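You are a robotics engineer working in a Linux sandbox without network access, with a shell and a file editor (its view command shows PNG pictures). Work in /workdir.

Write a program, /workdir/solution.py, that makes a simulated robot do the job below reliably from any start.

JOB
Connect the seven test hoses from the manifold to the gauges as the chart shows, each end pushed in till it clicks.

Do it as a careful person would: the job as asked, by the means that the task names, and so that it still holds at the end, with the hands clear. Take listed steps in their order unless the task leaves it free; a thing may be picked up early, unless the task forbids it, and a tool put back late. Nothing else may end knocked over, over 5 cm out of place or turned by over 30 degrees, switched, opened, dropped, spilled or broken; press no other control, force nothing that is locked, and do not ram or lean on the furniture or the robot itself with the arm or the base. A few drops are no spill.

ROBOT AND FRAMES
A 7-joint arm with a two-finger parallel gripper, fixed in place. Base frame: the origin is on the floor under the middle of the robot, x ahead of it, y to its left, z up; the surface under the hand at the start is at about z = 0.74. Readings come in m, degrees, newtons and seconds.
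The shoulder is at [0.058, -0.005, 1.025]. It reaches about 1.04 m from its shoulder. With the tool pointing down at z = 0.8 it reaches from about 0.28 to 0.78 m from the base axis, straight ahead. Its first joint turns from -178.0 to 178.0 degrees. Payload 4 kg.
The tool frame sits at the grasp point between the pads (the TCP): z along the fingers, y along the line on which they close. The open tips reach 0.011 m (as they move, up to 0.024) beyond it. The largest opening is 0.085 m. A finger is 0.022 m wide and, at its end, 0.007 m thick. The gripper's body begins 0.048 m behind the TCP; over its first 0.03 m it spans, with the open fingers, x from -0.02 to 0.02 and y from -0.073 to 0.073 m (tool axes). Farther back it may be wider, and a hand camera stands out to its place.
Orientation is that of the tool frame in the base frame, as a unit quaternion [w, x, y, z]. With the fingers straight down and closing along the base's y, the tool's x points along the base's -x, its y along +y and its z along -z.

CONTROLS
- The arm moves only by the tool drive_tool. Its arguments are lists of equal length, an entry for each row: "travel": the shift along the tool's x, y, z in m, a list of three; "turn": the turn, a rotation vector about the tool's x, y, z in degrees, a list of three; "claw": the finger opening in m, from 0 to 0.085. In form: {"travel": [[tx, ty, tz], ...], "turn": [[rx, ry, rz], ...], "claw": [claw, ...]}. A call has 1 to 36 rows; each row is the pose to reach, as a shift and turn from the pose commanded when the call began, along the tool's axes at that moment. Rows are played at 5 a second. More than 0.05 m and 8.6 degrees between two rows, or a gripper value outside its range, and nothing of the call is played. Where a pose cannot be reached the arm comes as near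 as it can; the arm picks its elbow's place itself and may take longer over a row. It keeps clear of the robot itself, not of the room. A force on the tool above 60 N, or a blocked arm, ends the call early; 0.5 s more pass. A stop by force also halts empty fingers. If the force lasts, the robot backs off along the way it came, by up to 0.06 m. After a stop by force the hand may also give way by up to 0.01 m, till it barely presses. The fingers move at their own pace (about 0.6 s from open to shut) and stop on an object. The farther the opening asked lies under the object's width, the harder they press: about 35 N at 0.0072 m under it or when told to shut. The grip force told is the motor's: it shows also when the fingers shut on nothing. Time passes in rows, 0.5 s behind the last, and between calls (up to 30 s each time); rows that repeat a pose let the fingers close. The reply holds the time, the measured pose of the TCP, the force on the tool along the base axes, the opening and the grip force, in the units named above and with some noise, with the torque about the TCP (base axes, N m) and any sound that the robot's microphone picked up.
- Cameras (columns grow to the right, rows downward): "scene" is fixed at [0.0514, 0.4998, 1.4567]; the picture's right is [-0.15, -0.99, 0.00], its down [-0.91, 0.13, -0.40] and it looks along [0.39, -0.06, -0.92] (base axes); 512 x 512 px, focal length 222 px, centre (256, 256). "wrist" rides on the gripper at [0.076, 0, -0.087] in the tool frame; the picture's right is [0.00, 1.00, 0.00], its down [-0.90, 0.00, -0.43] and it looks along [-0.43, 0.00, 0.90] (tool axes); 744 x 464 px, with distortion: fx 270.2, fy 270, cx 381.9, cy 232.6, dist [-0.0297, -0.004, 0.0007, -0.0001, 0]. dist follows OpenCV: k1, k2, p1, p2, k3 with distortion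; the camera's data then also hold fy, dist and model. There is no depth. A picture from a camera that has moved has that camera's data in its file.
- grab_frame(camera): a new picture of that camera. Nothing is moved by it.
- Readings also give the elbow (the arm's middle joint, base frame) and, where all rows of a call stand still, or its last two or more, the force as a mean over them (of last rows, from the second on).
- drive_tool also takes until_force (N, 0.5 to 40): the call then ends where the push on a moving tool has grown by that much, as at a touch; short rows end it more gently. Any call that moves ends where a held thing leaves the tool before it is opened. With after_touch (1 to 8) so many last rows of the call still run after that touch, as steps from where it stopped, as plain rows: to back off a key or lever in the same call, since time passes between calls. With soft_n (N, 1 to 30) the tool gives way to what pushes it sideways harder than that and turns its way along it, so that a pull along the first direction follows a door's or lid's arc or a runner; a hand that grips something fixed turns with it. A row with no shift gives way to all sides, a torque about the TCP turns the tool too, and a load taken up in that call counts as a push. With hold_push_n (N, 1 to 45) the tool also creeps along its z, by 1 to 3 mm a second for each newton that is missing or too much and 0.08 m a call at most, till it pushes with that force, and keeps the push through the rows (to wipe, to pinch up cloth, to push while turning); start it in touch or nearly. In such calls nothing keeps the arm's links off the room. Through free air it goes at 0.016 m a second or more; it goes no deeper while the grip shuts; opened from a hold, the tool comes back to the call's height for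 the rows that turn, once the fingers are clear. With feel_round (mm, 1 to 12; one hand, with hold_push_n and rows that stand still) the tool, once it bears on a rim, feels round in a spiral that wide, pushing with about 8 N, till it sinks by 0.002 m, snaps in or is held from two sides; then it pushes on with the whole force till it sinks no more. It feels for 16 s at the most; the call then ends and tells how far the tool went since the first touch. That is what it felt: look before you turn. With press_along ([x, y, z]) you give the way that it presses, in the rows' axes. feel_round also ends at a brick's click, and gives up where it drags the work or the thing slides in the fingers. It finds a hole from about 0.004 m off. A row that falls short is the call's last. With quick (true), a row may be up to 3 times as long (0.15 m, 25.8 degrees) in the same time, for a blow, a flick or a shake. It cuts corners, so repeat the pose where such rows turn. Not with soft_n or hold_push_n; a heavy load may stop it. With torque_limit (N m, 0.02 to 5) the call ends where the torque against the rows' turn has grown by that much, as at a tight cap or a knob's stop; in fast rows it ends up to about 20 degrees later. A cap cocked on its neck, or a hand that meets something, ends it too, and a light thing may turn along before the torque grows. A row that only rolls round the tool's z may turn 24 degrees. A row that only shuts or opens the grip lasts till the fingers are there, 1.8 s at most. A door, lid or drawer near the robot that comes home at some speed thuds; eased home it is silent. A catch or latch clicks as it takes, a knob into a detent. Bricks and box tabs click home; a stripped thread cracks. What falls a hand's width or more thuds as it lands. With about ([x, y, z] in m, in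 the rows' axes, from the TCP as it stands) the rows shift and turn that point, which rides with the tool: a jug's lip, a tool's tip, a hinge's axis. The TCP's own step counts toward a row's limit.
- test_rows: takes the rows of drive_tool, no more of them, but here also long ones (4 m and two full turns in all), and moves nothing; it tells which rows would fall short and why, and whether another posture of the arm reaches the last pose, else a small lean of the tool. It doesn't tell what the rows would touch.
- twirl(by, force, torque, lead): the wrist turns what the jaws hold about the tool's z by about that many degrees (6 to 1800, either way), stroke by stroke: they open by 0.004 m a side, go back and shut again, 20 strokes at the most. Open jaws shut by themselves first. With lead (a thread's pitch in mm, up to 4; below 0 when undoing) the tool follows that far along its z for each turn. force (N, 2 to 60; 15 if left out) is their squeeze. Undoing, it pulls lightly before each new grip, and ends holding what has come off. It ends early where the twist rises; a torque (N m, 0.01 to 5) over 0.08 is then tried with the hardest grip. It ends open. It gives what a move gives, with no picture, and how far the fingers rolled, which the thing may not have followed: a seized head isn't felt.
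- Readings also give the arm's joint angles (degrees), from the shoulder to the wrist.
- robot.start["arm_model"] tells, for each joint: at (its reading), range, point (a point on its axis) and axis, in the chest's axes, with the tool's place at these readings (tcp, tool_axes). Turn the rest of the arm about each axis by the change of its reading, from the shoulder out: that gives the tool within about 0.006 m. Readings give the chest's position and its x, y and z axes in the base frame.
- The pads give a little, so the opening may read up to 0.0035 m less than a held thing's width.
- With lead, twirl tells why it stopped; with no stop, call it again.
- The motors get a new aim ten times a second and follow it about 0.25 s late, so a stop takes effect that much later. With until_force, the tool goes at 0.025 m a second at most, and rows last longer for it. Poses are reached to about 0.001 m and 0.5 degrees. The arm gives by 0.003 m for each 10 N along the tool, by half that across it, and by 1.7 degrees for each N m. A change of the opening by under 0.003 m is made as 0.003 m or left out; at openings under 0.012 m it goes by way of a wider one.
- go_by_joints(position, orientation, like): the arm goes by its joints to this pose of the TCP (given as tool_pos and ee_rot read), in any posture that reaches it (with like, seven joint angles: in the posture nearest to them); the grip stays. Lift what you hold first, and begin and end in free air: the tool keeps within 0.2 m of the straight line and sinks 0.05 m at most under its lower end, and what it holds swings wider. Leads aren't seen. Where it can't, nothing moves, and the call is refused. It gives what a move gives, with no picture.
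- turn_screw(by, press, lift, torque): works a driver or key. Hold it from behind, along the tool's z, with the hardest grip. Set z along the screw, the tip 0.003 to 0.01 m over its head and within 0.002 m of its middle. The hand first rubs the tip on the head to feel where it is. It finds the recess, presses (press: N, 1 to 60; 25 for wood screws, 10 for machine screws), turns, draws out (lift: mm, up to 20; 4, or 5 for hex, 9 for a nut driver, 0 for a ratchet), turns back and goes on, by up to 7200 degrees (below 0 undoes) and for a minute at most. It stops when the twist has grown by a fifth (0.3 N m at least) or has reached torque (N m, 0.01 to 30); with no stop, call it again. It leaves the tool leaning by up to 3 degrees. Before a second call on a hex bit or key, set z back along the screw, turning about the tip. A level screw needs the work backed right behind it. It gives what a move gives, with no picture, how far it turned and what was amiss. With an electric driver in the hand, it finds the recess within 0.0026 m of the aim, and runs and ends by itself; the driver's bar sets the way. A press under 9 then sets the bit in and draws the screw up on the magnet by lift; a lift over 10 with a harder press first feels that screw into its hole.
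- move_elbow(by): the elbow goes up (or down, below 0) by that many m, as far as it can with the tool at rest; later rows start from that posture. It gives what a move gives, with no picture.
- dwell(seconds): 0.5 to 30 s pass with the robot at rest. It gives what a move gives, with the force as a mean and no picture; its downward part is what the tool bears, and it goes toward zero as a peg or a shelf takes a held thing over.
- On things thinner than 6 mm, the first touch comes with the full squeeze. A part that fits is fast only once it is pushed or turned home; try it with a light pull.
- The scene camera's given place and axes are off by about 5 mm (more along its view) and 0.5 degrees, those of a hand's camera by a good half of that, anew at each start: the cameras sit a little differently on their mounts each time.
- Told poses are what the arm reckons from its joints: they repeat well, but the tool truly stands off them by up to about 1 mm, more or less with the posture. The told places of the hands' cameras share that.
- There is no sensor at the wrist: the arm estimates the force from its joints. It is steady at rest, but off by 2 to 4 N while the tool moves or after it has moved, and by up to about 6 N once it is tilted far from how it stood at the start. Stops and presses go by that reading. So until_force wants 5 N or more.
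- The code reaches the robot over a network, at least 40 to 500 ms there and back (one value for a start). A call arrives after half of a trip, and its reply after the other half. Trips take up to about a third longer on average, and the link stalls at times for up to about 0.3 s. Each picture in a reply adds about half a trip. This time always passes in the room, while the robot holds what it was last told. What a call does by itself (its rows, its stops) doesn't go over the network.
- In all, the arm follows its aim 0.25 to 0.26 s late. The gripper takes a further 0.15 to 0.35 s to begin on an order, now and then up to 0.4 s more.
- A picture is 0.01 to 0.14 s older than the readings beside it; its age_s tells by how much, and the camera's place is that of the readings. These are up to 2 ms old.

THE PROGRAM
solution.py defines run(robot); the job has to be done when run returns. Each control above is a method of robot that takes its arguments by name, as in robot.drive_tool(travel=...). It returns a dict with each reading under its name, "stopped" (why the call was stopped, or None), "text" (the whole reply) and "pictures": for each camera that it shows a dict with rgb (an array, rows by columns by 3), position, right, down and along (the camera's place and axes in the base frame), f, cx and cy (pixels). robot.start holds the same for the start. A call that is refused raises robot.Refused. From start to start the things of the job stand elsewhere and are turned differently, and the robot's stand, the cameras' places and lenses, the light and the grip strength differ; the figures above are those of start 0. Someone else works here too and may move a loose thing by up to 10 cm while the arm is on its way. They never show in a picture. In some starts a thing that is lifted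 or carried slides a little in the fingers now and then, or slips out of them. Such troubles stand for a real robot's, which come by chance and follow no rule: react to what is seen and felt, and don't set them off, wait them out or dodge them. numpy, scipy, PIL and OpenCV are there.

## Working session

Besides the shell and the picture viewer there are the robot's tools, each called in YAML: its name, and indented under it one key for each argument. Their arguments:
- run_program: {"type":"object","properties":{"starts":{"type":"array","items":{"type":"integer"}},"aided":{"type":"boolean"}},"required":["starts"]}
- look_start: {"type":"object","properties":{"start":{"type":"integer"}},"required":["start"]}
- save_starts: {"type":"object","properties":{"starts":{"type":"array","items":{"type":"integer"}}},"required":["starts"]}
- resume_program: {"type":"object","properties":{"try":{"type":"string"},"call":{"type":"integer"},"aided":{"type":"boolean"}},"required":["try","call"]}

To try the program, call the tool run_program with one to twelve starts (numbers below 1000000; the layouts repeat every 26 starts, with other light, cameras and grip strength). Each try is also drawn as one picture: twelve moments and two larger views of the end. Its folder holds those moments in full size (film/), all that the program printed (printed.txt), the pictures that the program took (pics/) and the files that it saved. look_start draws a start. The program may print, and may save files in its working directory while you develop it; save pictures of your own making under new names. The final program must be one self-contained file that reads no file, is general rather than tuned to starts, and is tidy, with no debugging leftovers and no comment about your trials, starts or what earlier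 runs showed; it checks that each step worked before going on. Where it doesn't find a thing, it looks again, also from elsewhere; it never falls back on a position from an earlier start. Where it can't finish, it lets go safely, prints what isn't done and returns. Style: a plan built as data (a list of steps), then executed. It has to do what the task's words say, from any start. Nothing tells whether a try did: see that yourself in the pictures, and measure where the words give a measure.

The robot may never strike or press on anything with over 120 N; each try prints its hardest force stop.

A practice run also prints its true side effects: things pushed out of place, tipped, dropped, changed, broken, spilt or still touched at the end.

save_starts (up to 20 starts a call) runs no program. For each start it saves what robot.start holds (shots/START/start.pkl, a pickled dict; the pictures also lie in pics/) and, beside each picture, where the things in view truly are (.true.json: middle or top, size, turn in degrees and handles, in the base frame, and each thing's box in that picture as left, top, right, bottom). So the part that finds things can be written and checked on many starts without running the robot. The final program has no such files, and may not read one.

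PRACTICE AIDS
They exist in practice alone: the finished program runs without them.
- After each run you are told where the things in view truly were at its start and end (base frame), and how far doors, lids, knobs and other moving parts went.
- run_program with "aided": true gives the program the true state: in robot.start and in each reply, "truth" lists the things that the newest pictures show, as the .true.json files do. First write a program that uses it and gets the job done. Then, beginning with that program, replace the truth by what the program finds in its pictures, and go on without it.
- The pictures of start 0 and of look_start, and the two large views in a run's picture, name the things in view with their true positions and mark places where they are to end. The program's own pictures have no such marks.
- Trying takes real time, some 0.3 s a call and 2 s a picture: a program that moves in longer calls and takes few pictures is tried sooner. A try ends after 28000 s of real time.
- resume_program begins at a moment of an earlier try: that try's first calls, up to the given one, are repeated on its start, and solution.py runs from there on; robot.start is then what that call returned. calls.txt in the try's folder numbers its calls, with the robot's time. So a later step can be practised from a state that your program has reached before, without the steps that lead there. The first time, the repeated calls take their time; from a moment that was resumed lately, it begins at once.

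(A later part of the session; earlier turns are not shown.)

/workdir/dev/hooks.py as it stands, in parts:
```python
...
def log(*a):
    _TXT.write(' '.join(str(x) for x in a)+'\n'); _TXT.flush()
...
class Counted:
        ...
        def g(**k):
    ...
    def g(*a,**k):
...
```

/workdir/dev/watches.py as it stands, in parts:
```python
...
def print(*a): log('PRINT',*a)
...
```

```bash
cd /workdir; for r in 96 89 101; do echo "== $r"; grep -B7 -A2 "PRINT.*no place" runs/041_start$r/log.txt | grep -v PIC | cut -c1-165; done | head -70; grep -h -B1 thud runs/041_start{95,96}/log.txt | cut -c1-200
```

```text
== 96
649 drive 1678.4 2 q [34, 38, 2, 88, -7, 54, 117] (75.4 -30.2 112.3) F [1.0, -0.8, 1.6] o 0.0268 0.1   
650 drive 1680.5 7 q [34, 41, 1, 90, -7, 50, 118] (74.9 -29.5 85.2) F [0.8, -2.8, 2.1] o 0.0268 0.2   
651 drive 1682.1 2 q [34, 41, 1, 90, -7, 50, 118] (74.9 -29.5 85.3) F [0.97, -2.67, 2.23] o 0.0029 40.8   
< 651 pick 0.0s o 0.0029 curl 1.0 [-10.9  -0.3   5.1] pitch -70.3 yaw 0.1 0.00 
< 651 holds_well 0.0s False
< 651 resting_place SETBACK there is no place to lay a hose down
< 651 lay_down SETBACK there is no place to lay a hose down
PRINT plug in both ends of the black hose: there is no place to lay a hose down
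652 drive 1684.3 2 q [34, 41, 1, 90, -7, 50, 118] (74.9 -29.5 85.3) F [0.93, -2.67, 2.15] o 0.0299 0.1   
< 652 give_up 0.0s 
--
673 drive 1746.1 2 q [44, 37, -1, 94, 16, 48, 85] (63.3 -33.1 108.8) F [-0.6, -0.8, 2.0] o 0.0268 0.1   
674 drive 1748.2 7 q [44, 39, 0, 96, 17, 44, 83] (63.2 -33.9 81.4) F [0.0, -2.8, 0.9] o 0.0268 0.0   
675 drive 1750.0 2 q [44, 39, 0, 96, 17, 44, 83] (63.1 -33.7 81.7) F [0.15, -2.75, 0.98] o 0.0033 41.1   
< 675 pick 0.0s o 0.0033 curl 1.0 [-17.    0.5   7.7] pitch -50.2 yaw -0.0 0.00 
< 675 holds_well 0.0s False
< 675 resting_place SETBACK there is no place to lay a hose down
< 675 lay_down SETBACK there is no place to lay a hose down
PRINT plug in both ends of the black hose: there is no place to lay a hose down
676 drive 1752.3 2 q [44, 39, 0, 96, 17, 44, 83] (63.1 -33.7 81.7) F [0.06, -2.73, 0.88] o 0.0299 0.0   
< 676 give_up 0.0s 
== 89
1126 drive 2607.7 2 q [74, 51, 2, 76, 8, 62, -141] (-151.4 -91.9 54.5) F [1.4, -0.8, -0.2] o 0.0448 0.0   
1127 drive 2609.7 7 q [74, 53, 2, 76, 8, 59, -141] (-151.0 -92.1 27.1) F [3.6, -1.4, -0.5] o 0.0448 0.1   
1128 drive 2611.5 2 q [74, 53, 2, 76, 8, 59, -141] (-151.2 -92.0 27.4) F [3.48, -1.36, -0.49] o 0.0032 33.0   
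< 1128 pick 0.0s o 0.0032 curl -1.0 [-5.   0.8  5. ] pitch -90.0 yaw 0.1 0.00 
< 1128 holds_well 0.0s False
< 1128 resting_place SETBACK there is no place to lay a hose down
< 1128 lay_down SETBACK there is no place to lay a hose down
PRINT plug in both ends of the blue hose: there is no place to lay a hose down
1129 drive 2613.6 2 q [74, 53, 2, 76, 8, 59, -141] (-151.2 -92.0 27.4) F [3.48, -1.36, -0.49] o 0.03 0.1   
< 1129 give_up 0.0s 
== 101
569 drive 1438.4 2 q [3, 40, 0, 99, -27, 40, -80] (250.0 -90.4 74.2) F [0.6, 0.5, 0.3] o 0.0448 0.2   
570 drive 1440.5 7 q [3, 43, -1, 100, -29, 36, -77] (249.8 -90.9 46.9) F [0.1, 1.0, 0.9] o 0.0448 0.1   
571 drive 1442.2 2 q [3, 43, -1, 100, -29, 36, -77] (249.8 -91.0 47.0) F [0.14, 0.81, 0.98] o 0.0032 36.6   
< 571 pick 0.0s o 0.0032 curl 1.0 [-7.  -1.1  4.7] pitch 90.2 yaw -0.3 0.00 
< 571 holds_well 0.0s False
< 571 resting_place SETBACK there is no place to lay a hose down
< 571 lay_down SETBACK there is no place to lay a hose down
PRINT plug in both ends of the orange hose: there is no place to lay a hose down
572 drive 1444.2 2 q [3, 43, -1, 100, -29, 36, -77] (249.8 -91.0 46.9) F [0.18, 0.81, 0.93] o 0.0301 0.0   
< 572 give_up 0.0s 
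93 drive 234.3 8 q [-54, 44, 10, 75, 31, 68, -128] (181.2 40.4 181.3) F [0.9, 0.3, -0.7] o 0.0168 34.6   
!94 drive 237.2 8 q [-62, 35, 3, 76, 19, 66, -123] (154.8 19.5 218.4) F [0.7, 1.2, -1.1] o 0.0 27.7 stopped in row 4: the held thing left the tool; the commanded pose is now the measured one ['heard: 
--
> 508 carry (-74 52 200) (-64 34 275) (-45 -20 295) (-114 -100 260) (-183 -100 160)
!509 drive 1277.5 8 q [-57, 59, 0, 38, -1, 80, 146] (-77.1 50.6 143.5) F [0.4, 0.8, 1.1] o 0.0 28.3 stopped in row 5: the held thing left the tool; the commanded pose is now the measured one ['heard: 
--
895 drive 2340.1 16 q [48, 33, -14, 93, 34, 71, -84] (33.1 -89.5 181.3) F [-0.5, -1.5, 1.4] o 0.0167 41.0   
!896 drive 2342.0 8 q [49, 32, -17, 90, 35, 73, -75] (16.7 -71.4 202.6) F [-0.6, -0.2, 0.3] o 0.0 33.1 stopped in row 2: the held thing left the tool; the commanded pose is now the measured one ['hear
```

```bash
cd /workdir; cat > dev/x_hold.py <<'E'
import glob,re,os
for d in sorted(glob.glob('/workdir/runs/041_start*')):
    T=open(d+'/log.txt').read().splitlines(); g={}
    for i,l in enumerate(T):
        m=re.match(r'< (\d+) (plug_grasp|hose_grasp|locate) \S+ (.*)',l)
        if m:
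            if m[2]=='locate': g={}
            g[m[2]]=m[3]
        if 'pick SETBACK' in l:
            last=[x for x in T[max(0,i-4):i] if 'drive' in x][-1:]
            o=re.search(r'(\(.*?\)) F.* o (\S+)',last[0]).groups() if last else ''
            print(os.path.basename(d)[9:],l.split()[1],l.split('SETBACK')[1][13:32],o,'| P',g.get('plug_grasp','')[5:48],'| H',g.get('hose_grasp','')[5:42])
E
python3 dev/x_hold.py | cut -c1-180
```

```text
101 291 did not get hold of ('(-269.3 -4.0 42.9)', '0.0') | P 0.0 (-265.6 -6.3 21.8) az147 el-51 s0.73 ti | H 
102 310 did not get hold of ('(230.6 14.0 71.2)', '0.0') | P  | H 0.6 (227.6 15.4 64.9) az148 el-21 s0.
102 740 came down on someth ('(218.2 42.8 38.4)', '0.0267') | P 0.8 (206.4 45.3 8.0) az167 el7 s0.74 tilt 4 | H 
102 752 came down on someth ('(214.1 44.4 40.6)', '0.0267') | P 1.4 (207.6 45.1 7.5) az168 el0 s0.79 tilt 3 | H 
102 949 came down on someth ('(-148.6 -109.8 37.5)', '0.0277') | P 4.7 (-161.6 -109.8 7.5) az177 el0 s0.73 til | H 
82 292 came down on someth ('(181.7 82.3 50.0)', '0.0228') | P 1.1 (163.0 80.1 7.5) az-177 el0 s0.84 tilt  | H 
82 303 came down on someth ('(184.2 83.8 45.7)', '0.0228') | P 1.4 (162.8 81.0 7.5) az-178 el0 s0.87 tilt  | H 
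82 314 did not get hold of ('(308.2 0.9 25.9)', '0.0071') | P 1.7 (162.7 80.7 7.5) az-178 el0 s0.87 tilt  | H 1.4 (302.5 0.7 3.0) az-177 el0 s0.00 
82 325 came down on someth ('(183.7 80.9 47.0)', '0.0232') | P 1.6 (166.0 79.6 7.5) az-178 el0 s0.85 tilt  | H 
82 336 came down on someth ('(190.4 87.7 47.1)', '0.0232') | P 2.7 (166.2 79.9 7.5) az-178 el0 s0.86 tilt  | H 2.4 (327.4 44.1 3.0) az146 el0 s0.00 
82 747 came down on someth ('(101.3 75.1 58.2)', '0.0176') | P inf (171.1 24.8 9.1) az-30 el-13 s0.58 tilt | H 0.9 (104.4 72.2 31.0) az-39 el-13 s0.
85 426 ug is no longer whe  | P 0.0 (310.3 -43.3 30.9) az90 el-56 s0.52 til | H 
85 440 did not get hold of ('(295.3 8.8 24.6)', '0.0091') | P 1.8 (297.9 22.8 10.9) az75 el-3 s0.62 tilt  | H 
85 453 did not get hold of ('(271.6 38.0 132.1)', '0.0') | P 3.0 (297.5 39.8 20.5) az57 el-36 s0.64 tilt | H 1.9 (273.4 39.5 120.7) az35 el-68 s0.
85 467 did not get hold of ('(294.7 29.9 35.9)', '0.0') | P 3.2 (298.9 40.4 12.4) az65 el-3 s0.78 tilt  | H 
87 200 did not get hold of ('(-17.9 -97.2 34.9)', '0.0') | P 1.0 (-24.6 -101.2 11.2) az-164 el-21 s0.64  | H 
89 1102 g is no longer wher  | P 1.0 (-231.3 -102.1 7.5) az176 el0 s0.72 til | H 
95 294 came down on someth ('(26.9 -107.0 34.7)', '0.0269') | P 1.1 (12.9 -108.7 7.5) az-173 el0 s0.68 tilt | H 
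95 306 did not get hold of ('(67.2 -89.7 27.7)', '0.0089') | P 1.2 (57.1 -90.8 7.5) az-171 el0 s0.73 tilt  | H 
95 483 stopped on its way  | P inf (-149.9 75.0 7.5) az17 el0 s0.88 tilt 5 | H 1.3 (-223.8 8.6 3.0) az20 el0 s0.00 t
95 782 did not get hold of ('(-54.5 -89.3 31.3)', '0.0') | P 2.3 (-59.8 -88.2 7.5) az-146 el0 s0.84 tilt | H 
96 395 did not get hold of ('(-213.2 32.6 39.8)', '0.0') | P 0.3 (-219.4 25.8 8.1) az-150 el-7 s0.79 til | H 
96 612 did not get hold of ('(76.9 -63.8 34.1)', '0.0') | P 1.3 (79.1 -62.2 12.8) az-150 el-25 s0.71 ti | H 
96 691 did not get hold of ('(89.8 -60.0 39.3)', '0.0') | P 3.0 (90.7 -64.1 13.8) az-133 el-23 s0.68 ti | H 
99 173 did not get hold of ('(-207.0 92.7 40.2)', '0.0') | P 6.3 (-204.3 87.0 7.5) az171 el0 s0.85 tilt  | H 3.6 (-119.8 80.8 3.0) az-125 el0 s0.0
99 185 came down on someth ('(-201.9 109.0 39.3)', '0.0268') | P 6.7 (-204.6 106.6 7.5) az166 el0 s0.87 tilt | H inf (-70.3 87.8 3.0) az-169 el0 s0.00
99 198 did not get hold of ('(-203.4 109.5 40.6)', '0.0') | P 7.8 (-204.2 107.1 7.5) az164 el0 s0.86 tilt | H inf (-80.5 85.0 3.0) az-177 el0 s0.00
99 566 did not get hold of ('(171.5 39.9 116.7)', '0.0008') | P inf (173.9 -4.0 21.5) az-71 el-42 s0.65 til | H 1.0 (169.2 40.5 106.1) az152 el-63 s0
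```

```bash
cd /workdir; ./lg.sh 041_start99 160 199 175 all | grep -v "free_ends" ; ./lg.sh 041_start96 385 396 175 all| grep -v "free_ends"; ./lg.sh 041_start82 284 293 175 all; sed -n '/^def settled/,/^$/p;/^def grasp_pose/,/^$/p' src/e2_grasp.py src/e1_hose.py
```

```text
160 drive 375.6 10 q [77, 32, -28, 131, 93, 50, 31] (-60.8 -95.5 122.5) F [0.7, 2.5, -1.0] o 0.0216 0.0   
161 drive 380.2 3 q [70, 17, -33, 124, 71, 49, 59] (-61.0 -96.6 220.8) F [-0.4, 1.6, -0.2] o 0.0216 0.0   
162 drive 381.5 1 q [70, 17, -33, 124, 71, 49, 59] (-61.0 -96.6 220.5) F [-0.46, 1.64, -0.27] o 0.0296 0.2   
===== 162 t=382 plug in both ends of the yellow hose
163 go_by 387.2 0 q [71, 54, 0, 43, -11, 83, -34] (-199.4 71.2 185.8) F [1.0, 0.6, -0.2] o 0.0296 0.0   
165 go_by 392.2 0 q [80, 49, -38, 80, 62, 76, -92] (-218.0 -37.7 151.5) F [0.7, 0.8, 0.9] o 0.0296 0.1   
< 166 locate 1.8s yellow 2 pics r2.10 (-204.3 87.0 8.3) az171 el0 s0.85 
< 166 plug_grasp 0.1s cost 6.3 (-204.3 87.0 7.5) az171 el0 s0.85 tilt 10 roll -8 depth 0.0 claw 28 flip 1
< 166 hose_grasp 1.2s cost 3.6 (-119.8 80.8 3.0) az-125 el0 s0.00 tilt 0 roll 0 depth -3.7 claw 28 flip 1 along 0.276
167 go_by 403.7 0 q [71, 59, 0, 39, -12, 82, 55] (-206.2 90.6 148.5) F [-0.1, 0.1, -0.2] o 0.0296 0.0   
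168 go_by 405.0 0 q [70, 62, -1, 44, -12, 74, 57] (-206.7 90.4 89.2) F [0.7, 0.8, 1.0] o 0.0296 0.0   
170 drive 406.7 2 q [70, 64, -2, 45, -11, 71, 61] (-205.4 89.2 53.2) F [1.2, 0.2, 1.4] o 0.0296 0.1   
171 drive 408.9 7 q [70, 65, -2, 47, -10, 69, 61] (-205.8 90.2 41.1) F [0.6, -0.2, 2.1] o 0.0268 0.0 stopped in row 7: the force on the tool changed by as much as was asked; t
172 drive 410.4 4 q [70, 65, -2, 46, -10, 68, 61] (-205.2 95.3 38.8) F [4.1, 0.8, 11.5] o 0.028 2.5   
173 drive 412.1 2 q [70, 65, -2, 46, -10, 69, 61] (-207.0 92.7 40.2) F [1.46, -0.28, 13.45] o 0.0 28.4   
< 173 pick SETBACK the fingers did not get hold of the yellow hose
PRINT plug in both ends of the yellow hose: the fingers did not get hold of the yellow hose
174 drive 414.0 2 q [70, 65, -2, 46, -10, 69, 61] (-207.6 93.5 41.9) F [0.91, 0.16, 1.82] o 0.03 0.0   
175 drive 424.3 7 q [75, 48, 0, 39, -5, 87, 51] (-202.8 70.6 267.7) F [1.1, 0.1, -0.9] o 0.03 0.1   
< 175 recover 0.0s 
176 go_by 429.9 0 q [73, 54, 0, 39, 2, 98, -40] (-110.7 47.4 205.0) F [1.0, -0.1, 0.3] o 0.03 0.0   
178 go_by 433.6 0 q [77, 40, -30, 91, 52, 60, -85] (-181.2 -45.3 152.4) F [2.4, 1.2, -0.6] o 0.03 0.1   
< 179 locate 3.6s yellow 2 pics r2.11 (-204.6 106.6 8.5) az166 el3 s0.87 
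< 179 plug_grasp 0.1s cost 6.7 (-204.6 106.6 7.5) az166 el0 s0.87 tilt 20 roll 0 depth 0.0 claw 28 flip 1
< 179 hose_grasp 0.8s cost inf (-70.3 87.8 3.0) az-169 el0 s0.00 tilt 0 roll 0 depth 14.0 claw 45 flip 1 along 0.222
180 go_by 446.4 0 q [68, 49, -1, 62, -17, 56, 60] (-202.6 105.9 149.2) F [1.0, 0.9, 0.5] o 0.03 0.0   
181 go_by 447.6 0 q [67, 53, -3, 65, -17, 49, 62] (-202.8 106.3 88.9) F [0.1, 0.7, 0.7] o 0.03 0.1   
183 drive 449.1 2 q [67, 56, -3, 68, -17, 44, 62] (-202.2 106.5 54.7) F [0.6, 1.4, 1.2] o 0.0268 0.1   
184 drive 451.3 7 q [68, 57, -2, 68, -19, 42, 63] (-202.9 107.0 39.7) F [0.0, 0.5, 0.1] o 0.0268 0.4 stopped in row 7: the force on the tool changed by as much as was asked; t
185 drive 452.9 3 q [68, 57, -2, 68, -19, 42, 63] (-201.9 109.0 39.3) F [0.3, 0.0, 2.3] o 0.0268 0.1 stopped in row 3: the force on the tool changed by as much as was asked; t
< 185 pick SETBACK the fingers came down on something
PRINT plug in both ends of the yellow hose: the fingers came down on something
186 drive 453.9 2 q [68, 57, -2, 68, -19, 42, 63] (-201.9 109.1 39.0) F [0.44, -0.08, 3.21] o 0.03 0.0   
187 drive 463.0 7 q [69, 44, 0, 53, -16, 68, 54] (-202.4 106.5 249.8) F [1.1, 0.5, -0.4] o 0.03 0.0   
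< 187 recover 0.0s 
188 go_by 469.0 0 q [70, 49, 0, 53, -7, 77, -45] (-148.3 68.5 176.4) F [1.1, 0.3, 0.7] o 0.03 0.1   
190 go_by 473.5 0 q [76, 39, -29, 93, 58, 52, -86] (-196.3 -16.5 148.5) F [1.2, 1.0, -0.3] o 0.03 0.0   
< 191 locate 2.9s yellow 2 pics r2.06 (-204.2 107.1 9.0) az164 el-1 s0.86 
< 191 plug_grasp 0.1s cost 7.8 (-204.2 107.1 7.5) az164 el0 s0.86 tilt 20 roll 0 depth 0.0 claw 23 flip 1
< 191 hose_grasp 0.6s cost inf (-80.5 85.0 3.0) az-177 el0 s0.00 tilt 0 roll 0 depth 14.0 claw 45 flip 1 along 0.24000000000000002
192 go_by 485.4 0 q [68, 49, -2, 62, -16, 56, 57] (-202.4 106.4 149.5) F [1.4, 0.4, -0.4] o 0.03 0.0   
193 go_by 486.6 0 q [68, 53, -1, 66, -18, 48, 61] (-202.6 106.9 89.7) F [0.6, 0.1, 1.0] o 0.03 0.1   
195 drive 488.8 2 q [68, 56, -2, 67, -18, 44, 62] (-201.7 106.9 54.2) F [1.6, 0.1, 0.1] o 0.0228 0.1   
196 drive 490.9 7 q [67, 57, -3, 68, -18, 42, 62] (-201.9 107.3 38.6) F [-0.4, 0.1, 0.8] o 0.0228 0.0 stopped in row 7: the force on the tool changed by as much as was asked; 
197 drive 492.2 3 q [67, 57, -3, 68, -18, 41, 62] (-202.0 107.0 32.6) F [0.4, -0.3, 5.5] o 0.0228 0.0   
198 drive 493.7 2 q [67, 57, -3, 68, -18, 42, 62] (-203.4 109.5 40.6) F [0.73, -0.57, 9.68] o 0.0 27.7   
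< 198 pick SETBACK the fingers did not get hold of the yellow hose
PRINT plug in both ends of the yellow hose: the fingers did not get hold of the yellow hose
199 drive 495.6 2 q [67, 57, -3, 68, -18, 42, 62] (-203.3 109.9 40.4) F [1.41, 0.41, 0.76] o 0.03 0.0   
386 go_by 995.3 0 q [76, 21, -16, 95, 44, 59, -68] (-222.2 -62.5 280.5) F [2.2, -0.8, 2.3] o 0.0297 0.0   
387 go_by 997.4 0 q [78, 32, -14, 107, 60, 46, -90] (-221.9 -62.2 150.6) F [0.5, -4.0, 2.4] o 0.0297 0.1   
< 388 locate 5.0s yellow 2 pics r2.17 (-219.4 25.8 8.1) az-150 el-7 s0.79 
< 388 plug_grasp 0.1s cost 0.3 (-219.4 25.8 8.1) az-150 el-7 s0.79 tilt 45 roll 0 depth 0.0 claw 23 flip 1
389 go_by 1014.2 0 q [46, 50, -3, 55, -31, 91, 119] (-201.5 2.0 217.9) F [2.0, 0.4, -0.7] o 0.0297 0.1   
390 go_by 1015.9 0 q [47, 63, -3, 53, -31, 82, 125] (-212.3 30.2 87.5) F [0.9, 0.7, 1.3] o 0.0297 0.0   
392 drive 1018.2 2 q [48, 66, -3, 53, -30, 80, 126] (-212.7 29.4 53.0) F [1.6, 1.3, -0.2] o 0.0229 0.0   
393 drive 1020.6 7 q [48, 68, -3, 52, -30, 79, 126] (-213.5 30.0 35.1) F [0.6, 1.7, 0.2] o 0.0229 0.1 stopped in row 7: the force on the tool changed by as much as was asked; 
394 drive 1021.8 2 q [48, 68, -3, 52, -30, 79, 126] (-213.4 30.7 33.8) F [2.5, 3.8, 7.7] o 0.0231 1.3   
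395 drive 1023.3 2 q [47, 68, -4, 52, -30, 79, 127] (-213.2 32.6 39.8) F [2.79, 0.75, 13.57] o 0.0 31.1   
< 395 pick SETBACK the fingers did not get hold of the yellow hose
PRINT plug in both ends of the yellow hose: the fingers did not get hold of the yellow hose
396 drive 1025.3 2 q [47, 68, -4, 52, -30, 79, 127] (-213.0 33.4 39.8) F [2.56, 0.26, 2.49] o 0.0299 0.1   
284 go_by 641.7 0 q [42, 24, 0, 107, 24, 42, -12] (208.5 -33.0 159.4) F [0.8, -1.1, -0.2] o 0.0295 0.1   
286 go_by 645.9 0 q [3, 37, -1, 84, -20, 63, 50] (352.5 -29.0 158.6) F [-0.2, -0.5, -0.2] o 0.0295 0.1   
< 287 locate 4.5s red 2 pics r3.02 (163.0 80.1 7.4) az-177 el1 s0.84 | (163.6 40.6 7.4) az-180 el-5 s0.81 
< 287 plug_grasp 0.1s cost 1.1 (163.0 80.1 7.5) az-177 el0 s0.84 tilt 56 roll 0 depth 0.0 claw 23 flip 1
288 go_by 655.4 0 q [13, 70, -2, 52, -41, 93, 133] (177.0 80.7 83.8) F [0.0, -1.5, -1.8] o 0.0295 0.0   
290 drive 657.2 2 q [13, 72, -3, 53, -42, 90, 136] (179.2 81.5 54.1) F [1.4, -5.1, 6.1] o 0.0228 0.1   
291 drive 658.3 7 q [12, 72, -3, 53, -41, 90, 136] (180.6 81.2 52.2) F [-0.2, -4.2, -1.9] o 0.0228 0.1 stopped in row 3: the force on the tool changed by as much as was asked;
292 drive 659.7 7 q [12, 73, -3, 53, -41, 89, 136] (181.7 82.3 50.0) F [0.6, -4.6, -2.2] o 0.0228 0.0 stopped in row 4: the force on the tool changed by as much as was asked; 
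< 292 pick SETBACK the fingers came down on something
PRINT plug in one end of the red hose: the fingers came down on something
293 drive 660.9 2 q [12, 72, -3, 53, -41, 89, 136] (181.0 81.3 50.3) F [0.55, -5.12, -2.58] o 0.03 0.1   
def grasp_pose(plug, grasp):
    """The tool pose that takes a plug by its hexagon, leaning back over the hose. Either may be arrays.

def settled(plug):
    """A plug that seems to lie flat on the table, laid exactly so."""
    if abs(plug.way[2]) > 0.1 or plug.centre[2] > TABLE + 0.0105:
        return plug
    return Plug(at_height(plug.centre, 0.0075), unit(plug.way * [1, 1, 0]), plug.score)
```

```bash
cd /workdir; cat src/g_motion.py | sed -n 1,98p; sed -n 52,120p src/h_finder.py
```

```text
# ---------------------------------------------------------------- moving about the bench

SNAG = 11  # a pull (N) that tells of a hose being caught, well short of drawing a plug out


def tilted(facing, tilt, roll=0.0):
    """Tool axes with x toward facing, the fingers tipped that way by tilt and sideways by roll (radians)."""
    tilt, roll = np.asarray(tilt)[..., None], np.asarray(roll)[..., None]
    down = np.sin(roll) * np.cross(UP, facing) - np.cos(roll) * UP
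    return frame(np.sin(tilt) * facing + np.cos(tilt) * down, facing)


class Mover:
    """Chooses poses and ways for the hand that the arm can reach and that are clear of the room."""

    def __init__(self, arm):
        self.arm, self.room = arm, None
        self.random = np.random.default_rng(0)
        arm.move(claw=READY)
        self.sight = arm.look()

    def postures(self, poses):
        """Postures for tool poses, with a cost that is infinite out of reach and high near a limit."""
        q, reached = self.arm.joints.solve(poses.p, poses.R)
        _, _, swivel, elbow, twist, wrist, roll = abs(np.degrees(q)).T
        strain = (over(30, wrist) + over(wrist, 103) + over(30, elbow) + over(elbow, 130) + over(roll, 160)
                  + over(swivel, 15) / 5 + over(twist, 130)) / 15
        return q, np.where(reached, strain, np.inf)

    def inward(self, place):
        return unit((self.arm.joints.points[0] - place) * [1, 1, 0])

    def travel(self, goal, carried=None):
        """Go to a pose by the joints, by way of raised poses where the direct way is not clear."""
        arm, hoses = self.arm, self.room.others(carried)
        ends = [shifted(pose, rise * UP + over(rise, 0.1) * self.inward(pose.p) * (self.reach(pose) > 0.62))
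                for pose in (arm.pose, goal) for rise in ((0.0, 0.04, 0.08, 0.13) if carried else (0.0, 0.06, 0.13, 0.22))]
        q, strain = self.postures(stacked(ends))
        q[0], strain[0] = arm.posture, 0
        routes = [list(dict.fromkeys([0, out, 4 + back, 4])) for out in range(4) for back in range(4)]
        best = (-np.inf, None)
        for route in sorted(routes, key=lambda stops: (len(stops), sum(k % 4 for k in stops))):
            if np.isfinite(strain[route]).all():
                path = np.vstack([np.linspace(q[a], q[b], 25) for a, b in zip(route, route[1:])])
                solid, *soft = self.room.gaps(Pose(*arm.joints.forward(path)[:2]), arm.opening, hoses)
                soft = np.min(soft, 0)
                margin = min(solid.min() - min(0.03, 0.8 * solid[0], 0.8 * solid[-1]),
                             0.1 * (soft.min() - min(0.025, soft[0] - 0.003, soft[-1] - 0.003)), 0)
                best = max(best, (margin, route), key=lambda option: option[0])
                if margin == 0:
                    break
        if best[0] < -0.005:
            raise Setback("there is no clear way to a pose")
        for k in best[1][1:]:
            arm.swing(ends[k], q[k])

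    def edge(self, shift, spread, roll=0, chance=0, count=80):
        """Feel a way that is clear of solids to a pose about a shift and a roll away. Tells whether the hand got there."""
        arm, random, size = self.arm, self.random, np.linspace(0, 1, count)[:, None]
        stray = spread * size * (random.normal(0, 1, (count, 3)) + self.inward(arm.aim.p) * (not chance))
        veer = 0.35 * size * random.normal(0, 1, (count, 3)) + (1 - size) * np.radians(roll) * arm.aim.R[:, 2]
        way = [Pose(arm.aim.p + share * (shift + stray), Rotation.from_rotvec(share * veer).as_matrix() @ arm.aim.R)
               for share in np.linspace(0, 1, 7)]
        solid = np.array([self.room.gaps(poses, arm.opening, [])[0] for poses in way])
        q, strain = self.postures(way[-1])
        cost = (strain + size[:, 0] * (1 + abs(roll) / 10) + chance * random.random(count) + 50 * over(self.reach(way[-1]), 0.71)
                + 2000 * over(min(solid[0, 0], 0.004), solid.min(0)) + 0.3 * abs(q - arm.posture).max(1))
        if not np.isfinite(cost.min()):
            raise Setback("there is no way for the hand to get clear")
        try:
            return not arm.venture(between(arm.aim, pick_out(way[-1], cost.argmin()), 0.035, 6.5), SNAG)
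        except Shortfall:
            return False

    def rise(self, height):
        """Take the empty hand up to a height over the table.

        Where a hose has caught on it, it rolls out of the loop one way or the other, or else feels for another way.
        """
        arm = self.arm
        for roll in (55, -110, 55, 0, -70, 140, -70, 0, 0):
            lift = TABLE + height - arm.aim.p[2]
            if lift < 0.01 or self.edge(lift * UP, 0.2 * lift):
                return
            if roll:
                self.edge(0 * UP, 0.02, roll)
            else:
                self.edge(-0.04 * unit(arm.aim.R[:, 2] * [1, 1, 0]), 0.05, chance=20)
        raise Setback("the hand is caught in a hose")

    def step_aside(self, degrees):
        """Take the hand to where it started, and from there round the robot by an angle."""
        start, about = read_pose(self.arm.robot.start), turn(UP, degrees)
        pose = Pose(about @ start.p, about @ start.R)
        self.arm.swing(pose, self.postures(stacked([pose]))[0][0])

    def reach(self, poses):
        """How far the wrist is from the shoulder."""
        """Look over both sides of the bench for these loose hoses, and farther out while one is in doubt."""
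        bench, found = self.bench, {}
        near = ((0.3, -0.13), (0.18, -0.04), (0.32, 0.04), (0.18, 0.11), (0.3, 0.19))
        far = ((0.42, 0.02), (0.44, 0.17), (0.36, 0.29), (0.22, 0.26))
        for side, spots in ((-1, near[::-1]), (1, near), (1, far), (-1, far)):
            wanted = [colour for colour in colours if spots is not far or rating(found.get(colour)) < SURE]
            pictures = []
            for x, y in spots if wanted else []:
                strip = lattice(bench.world([side * (x + 0.26) / 2, y, 0]), bench.ex, bench.ey, 0.16, 0.08, 0.04)
                pictures += self.mover.views([bench.world([side * x, y, 0.27])], strip.reshape(-1, 3), bench.ey)
            for colour in wanted:
                hose = find_hose(pictures, colour, bench)
                if rating(hose) > rating(found.get(colour)) and (rating(hose) > 1.9 or hose.plugs[0].score > 0.62):
                    found[colour] = hose
        self.room.hoses.update({colour: trimmed(hose) for colour, hose in found.items()})
        return found

    def refresh(self, pictures, spared):
        """Trace the arches that the pictures show, and find again the loose hoses that are no longer where they were."""
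        for colour, hose in list(self.room.hoses.items()):
            ends = [self.room.ferrule(port) for port in self.room.anchors(colour)]
            if len(ends) == 2:
                points, seen = trace_hose(pictures, colour, ends[0], UP, 0.22, ends[1])
                sure = ndimage.uniform_filter1d(seen, 5) > 0.53
                if sure.mean() > 0.15:
                    self.room.hoses[colour] = guessed(points if sure.mean() > 0.6 else np.vstack([points[sure], arch(*ends).points]))
            elif colour != spared and not ends:
                seen = np.sum([picture.shows(picture.project(hose.points)) for picture in pictures], 0) > 1
                match = hose_match(pictures, colour, hose.points, unit(np.gradient(hose.points, axis=0)))
                if seen.sum() > 15 and (match[seen] < 0.2).mean() > 0.35:
                    hose = find_hose(pictures, colour, self.bench)
                    if rating(hose) > SURE:
                        self.room.hoses[colour] = trimmed(hose)

    def look_around(self, middle, region, facing, height, radius, count):
        """Pictures of a region from spots on a ring above its middle."""
        angles = np.arctan2(facing[1], facing[0]) + np.pi / 2 + np.arange(count) * 2 * np.pi / count
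        return self.mover.views([*(at_height(middle, height) + radius * heading(angles))], region, facing)

    def locate_loose(self, colour):
        """Find a loose hose where it was last known, else anywhere. Gives the pictures that show it."""
        room, bench = self.room, self.bench
        for height, sure, ceiling in ((0.2, SURE, 0.012), (0.3, SURE, 0.08), (None, None, None), (0.22, 1.75, 0.08)):
            hose = room.hoses.get(colour)
            if height is None:
                self.survey([colour])
            elif hose:
                tips = [tip_of(plug) for plug in hose.plugs]
                middle = np.mean([*tips, hose.points.mean(0)], 0)
                facing = unit(sum(plug.way for plug in hose.plugs) + 0.7 * bench.ey)
                region = np.vstack([hose.points[::8], *tips * 3])
                if not tips:
                    height, region = height + 0.05, np.vstack([region + 0.06 * heading(k * np.pi / 2) for k in range(4)])
                pictures = self.look_around(middle, region, facing, height, 0.4 * height, 2 if height < 0.27 else 3)
                hose = find_hose(pictures, colour, bench, ceiling)
                self.refresh(pictures, colour)
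                if rating(hose) > min(sure, 1.9):
                    room.hoses[colour] = trimmed(hose)
                if rating(hose) > sure:
                    return pictures
        raise Setback(f"the {colour} hose was not found")

    def free_ends(self, pictures, colour, port):
        """The ways in which a hose may run from its seated end: as traced from there, and from each plug in sight."""
        hose = follow_hose(pictures, colour, self.room.seated_plug(port), 0.13)
        hoses = [hose._replace(plugs=hose.plugs[1:])]
        for plug in find_plugs(pictures, colour, self.bench)[:2]:
            if 0.03 < np.linalg.norm(plug.centre - self.bench.ports[port]) < 0.39:
                points, seen = trace_hose(pictures, colour, plug.centre - 0.025 * plug.way, -plug.way, 0.13, self.room.ferrule(port))
```

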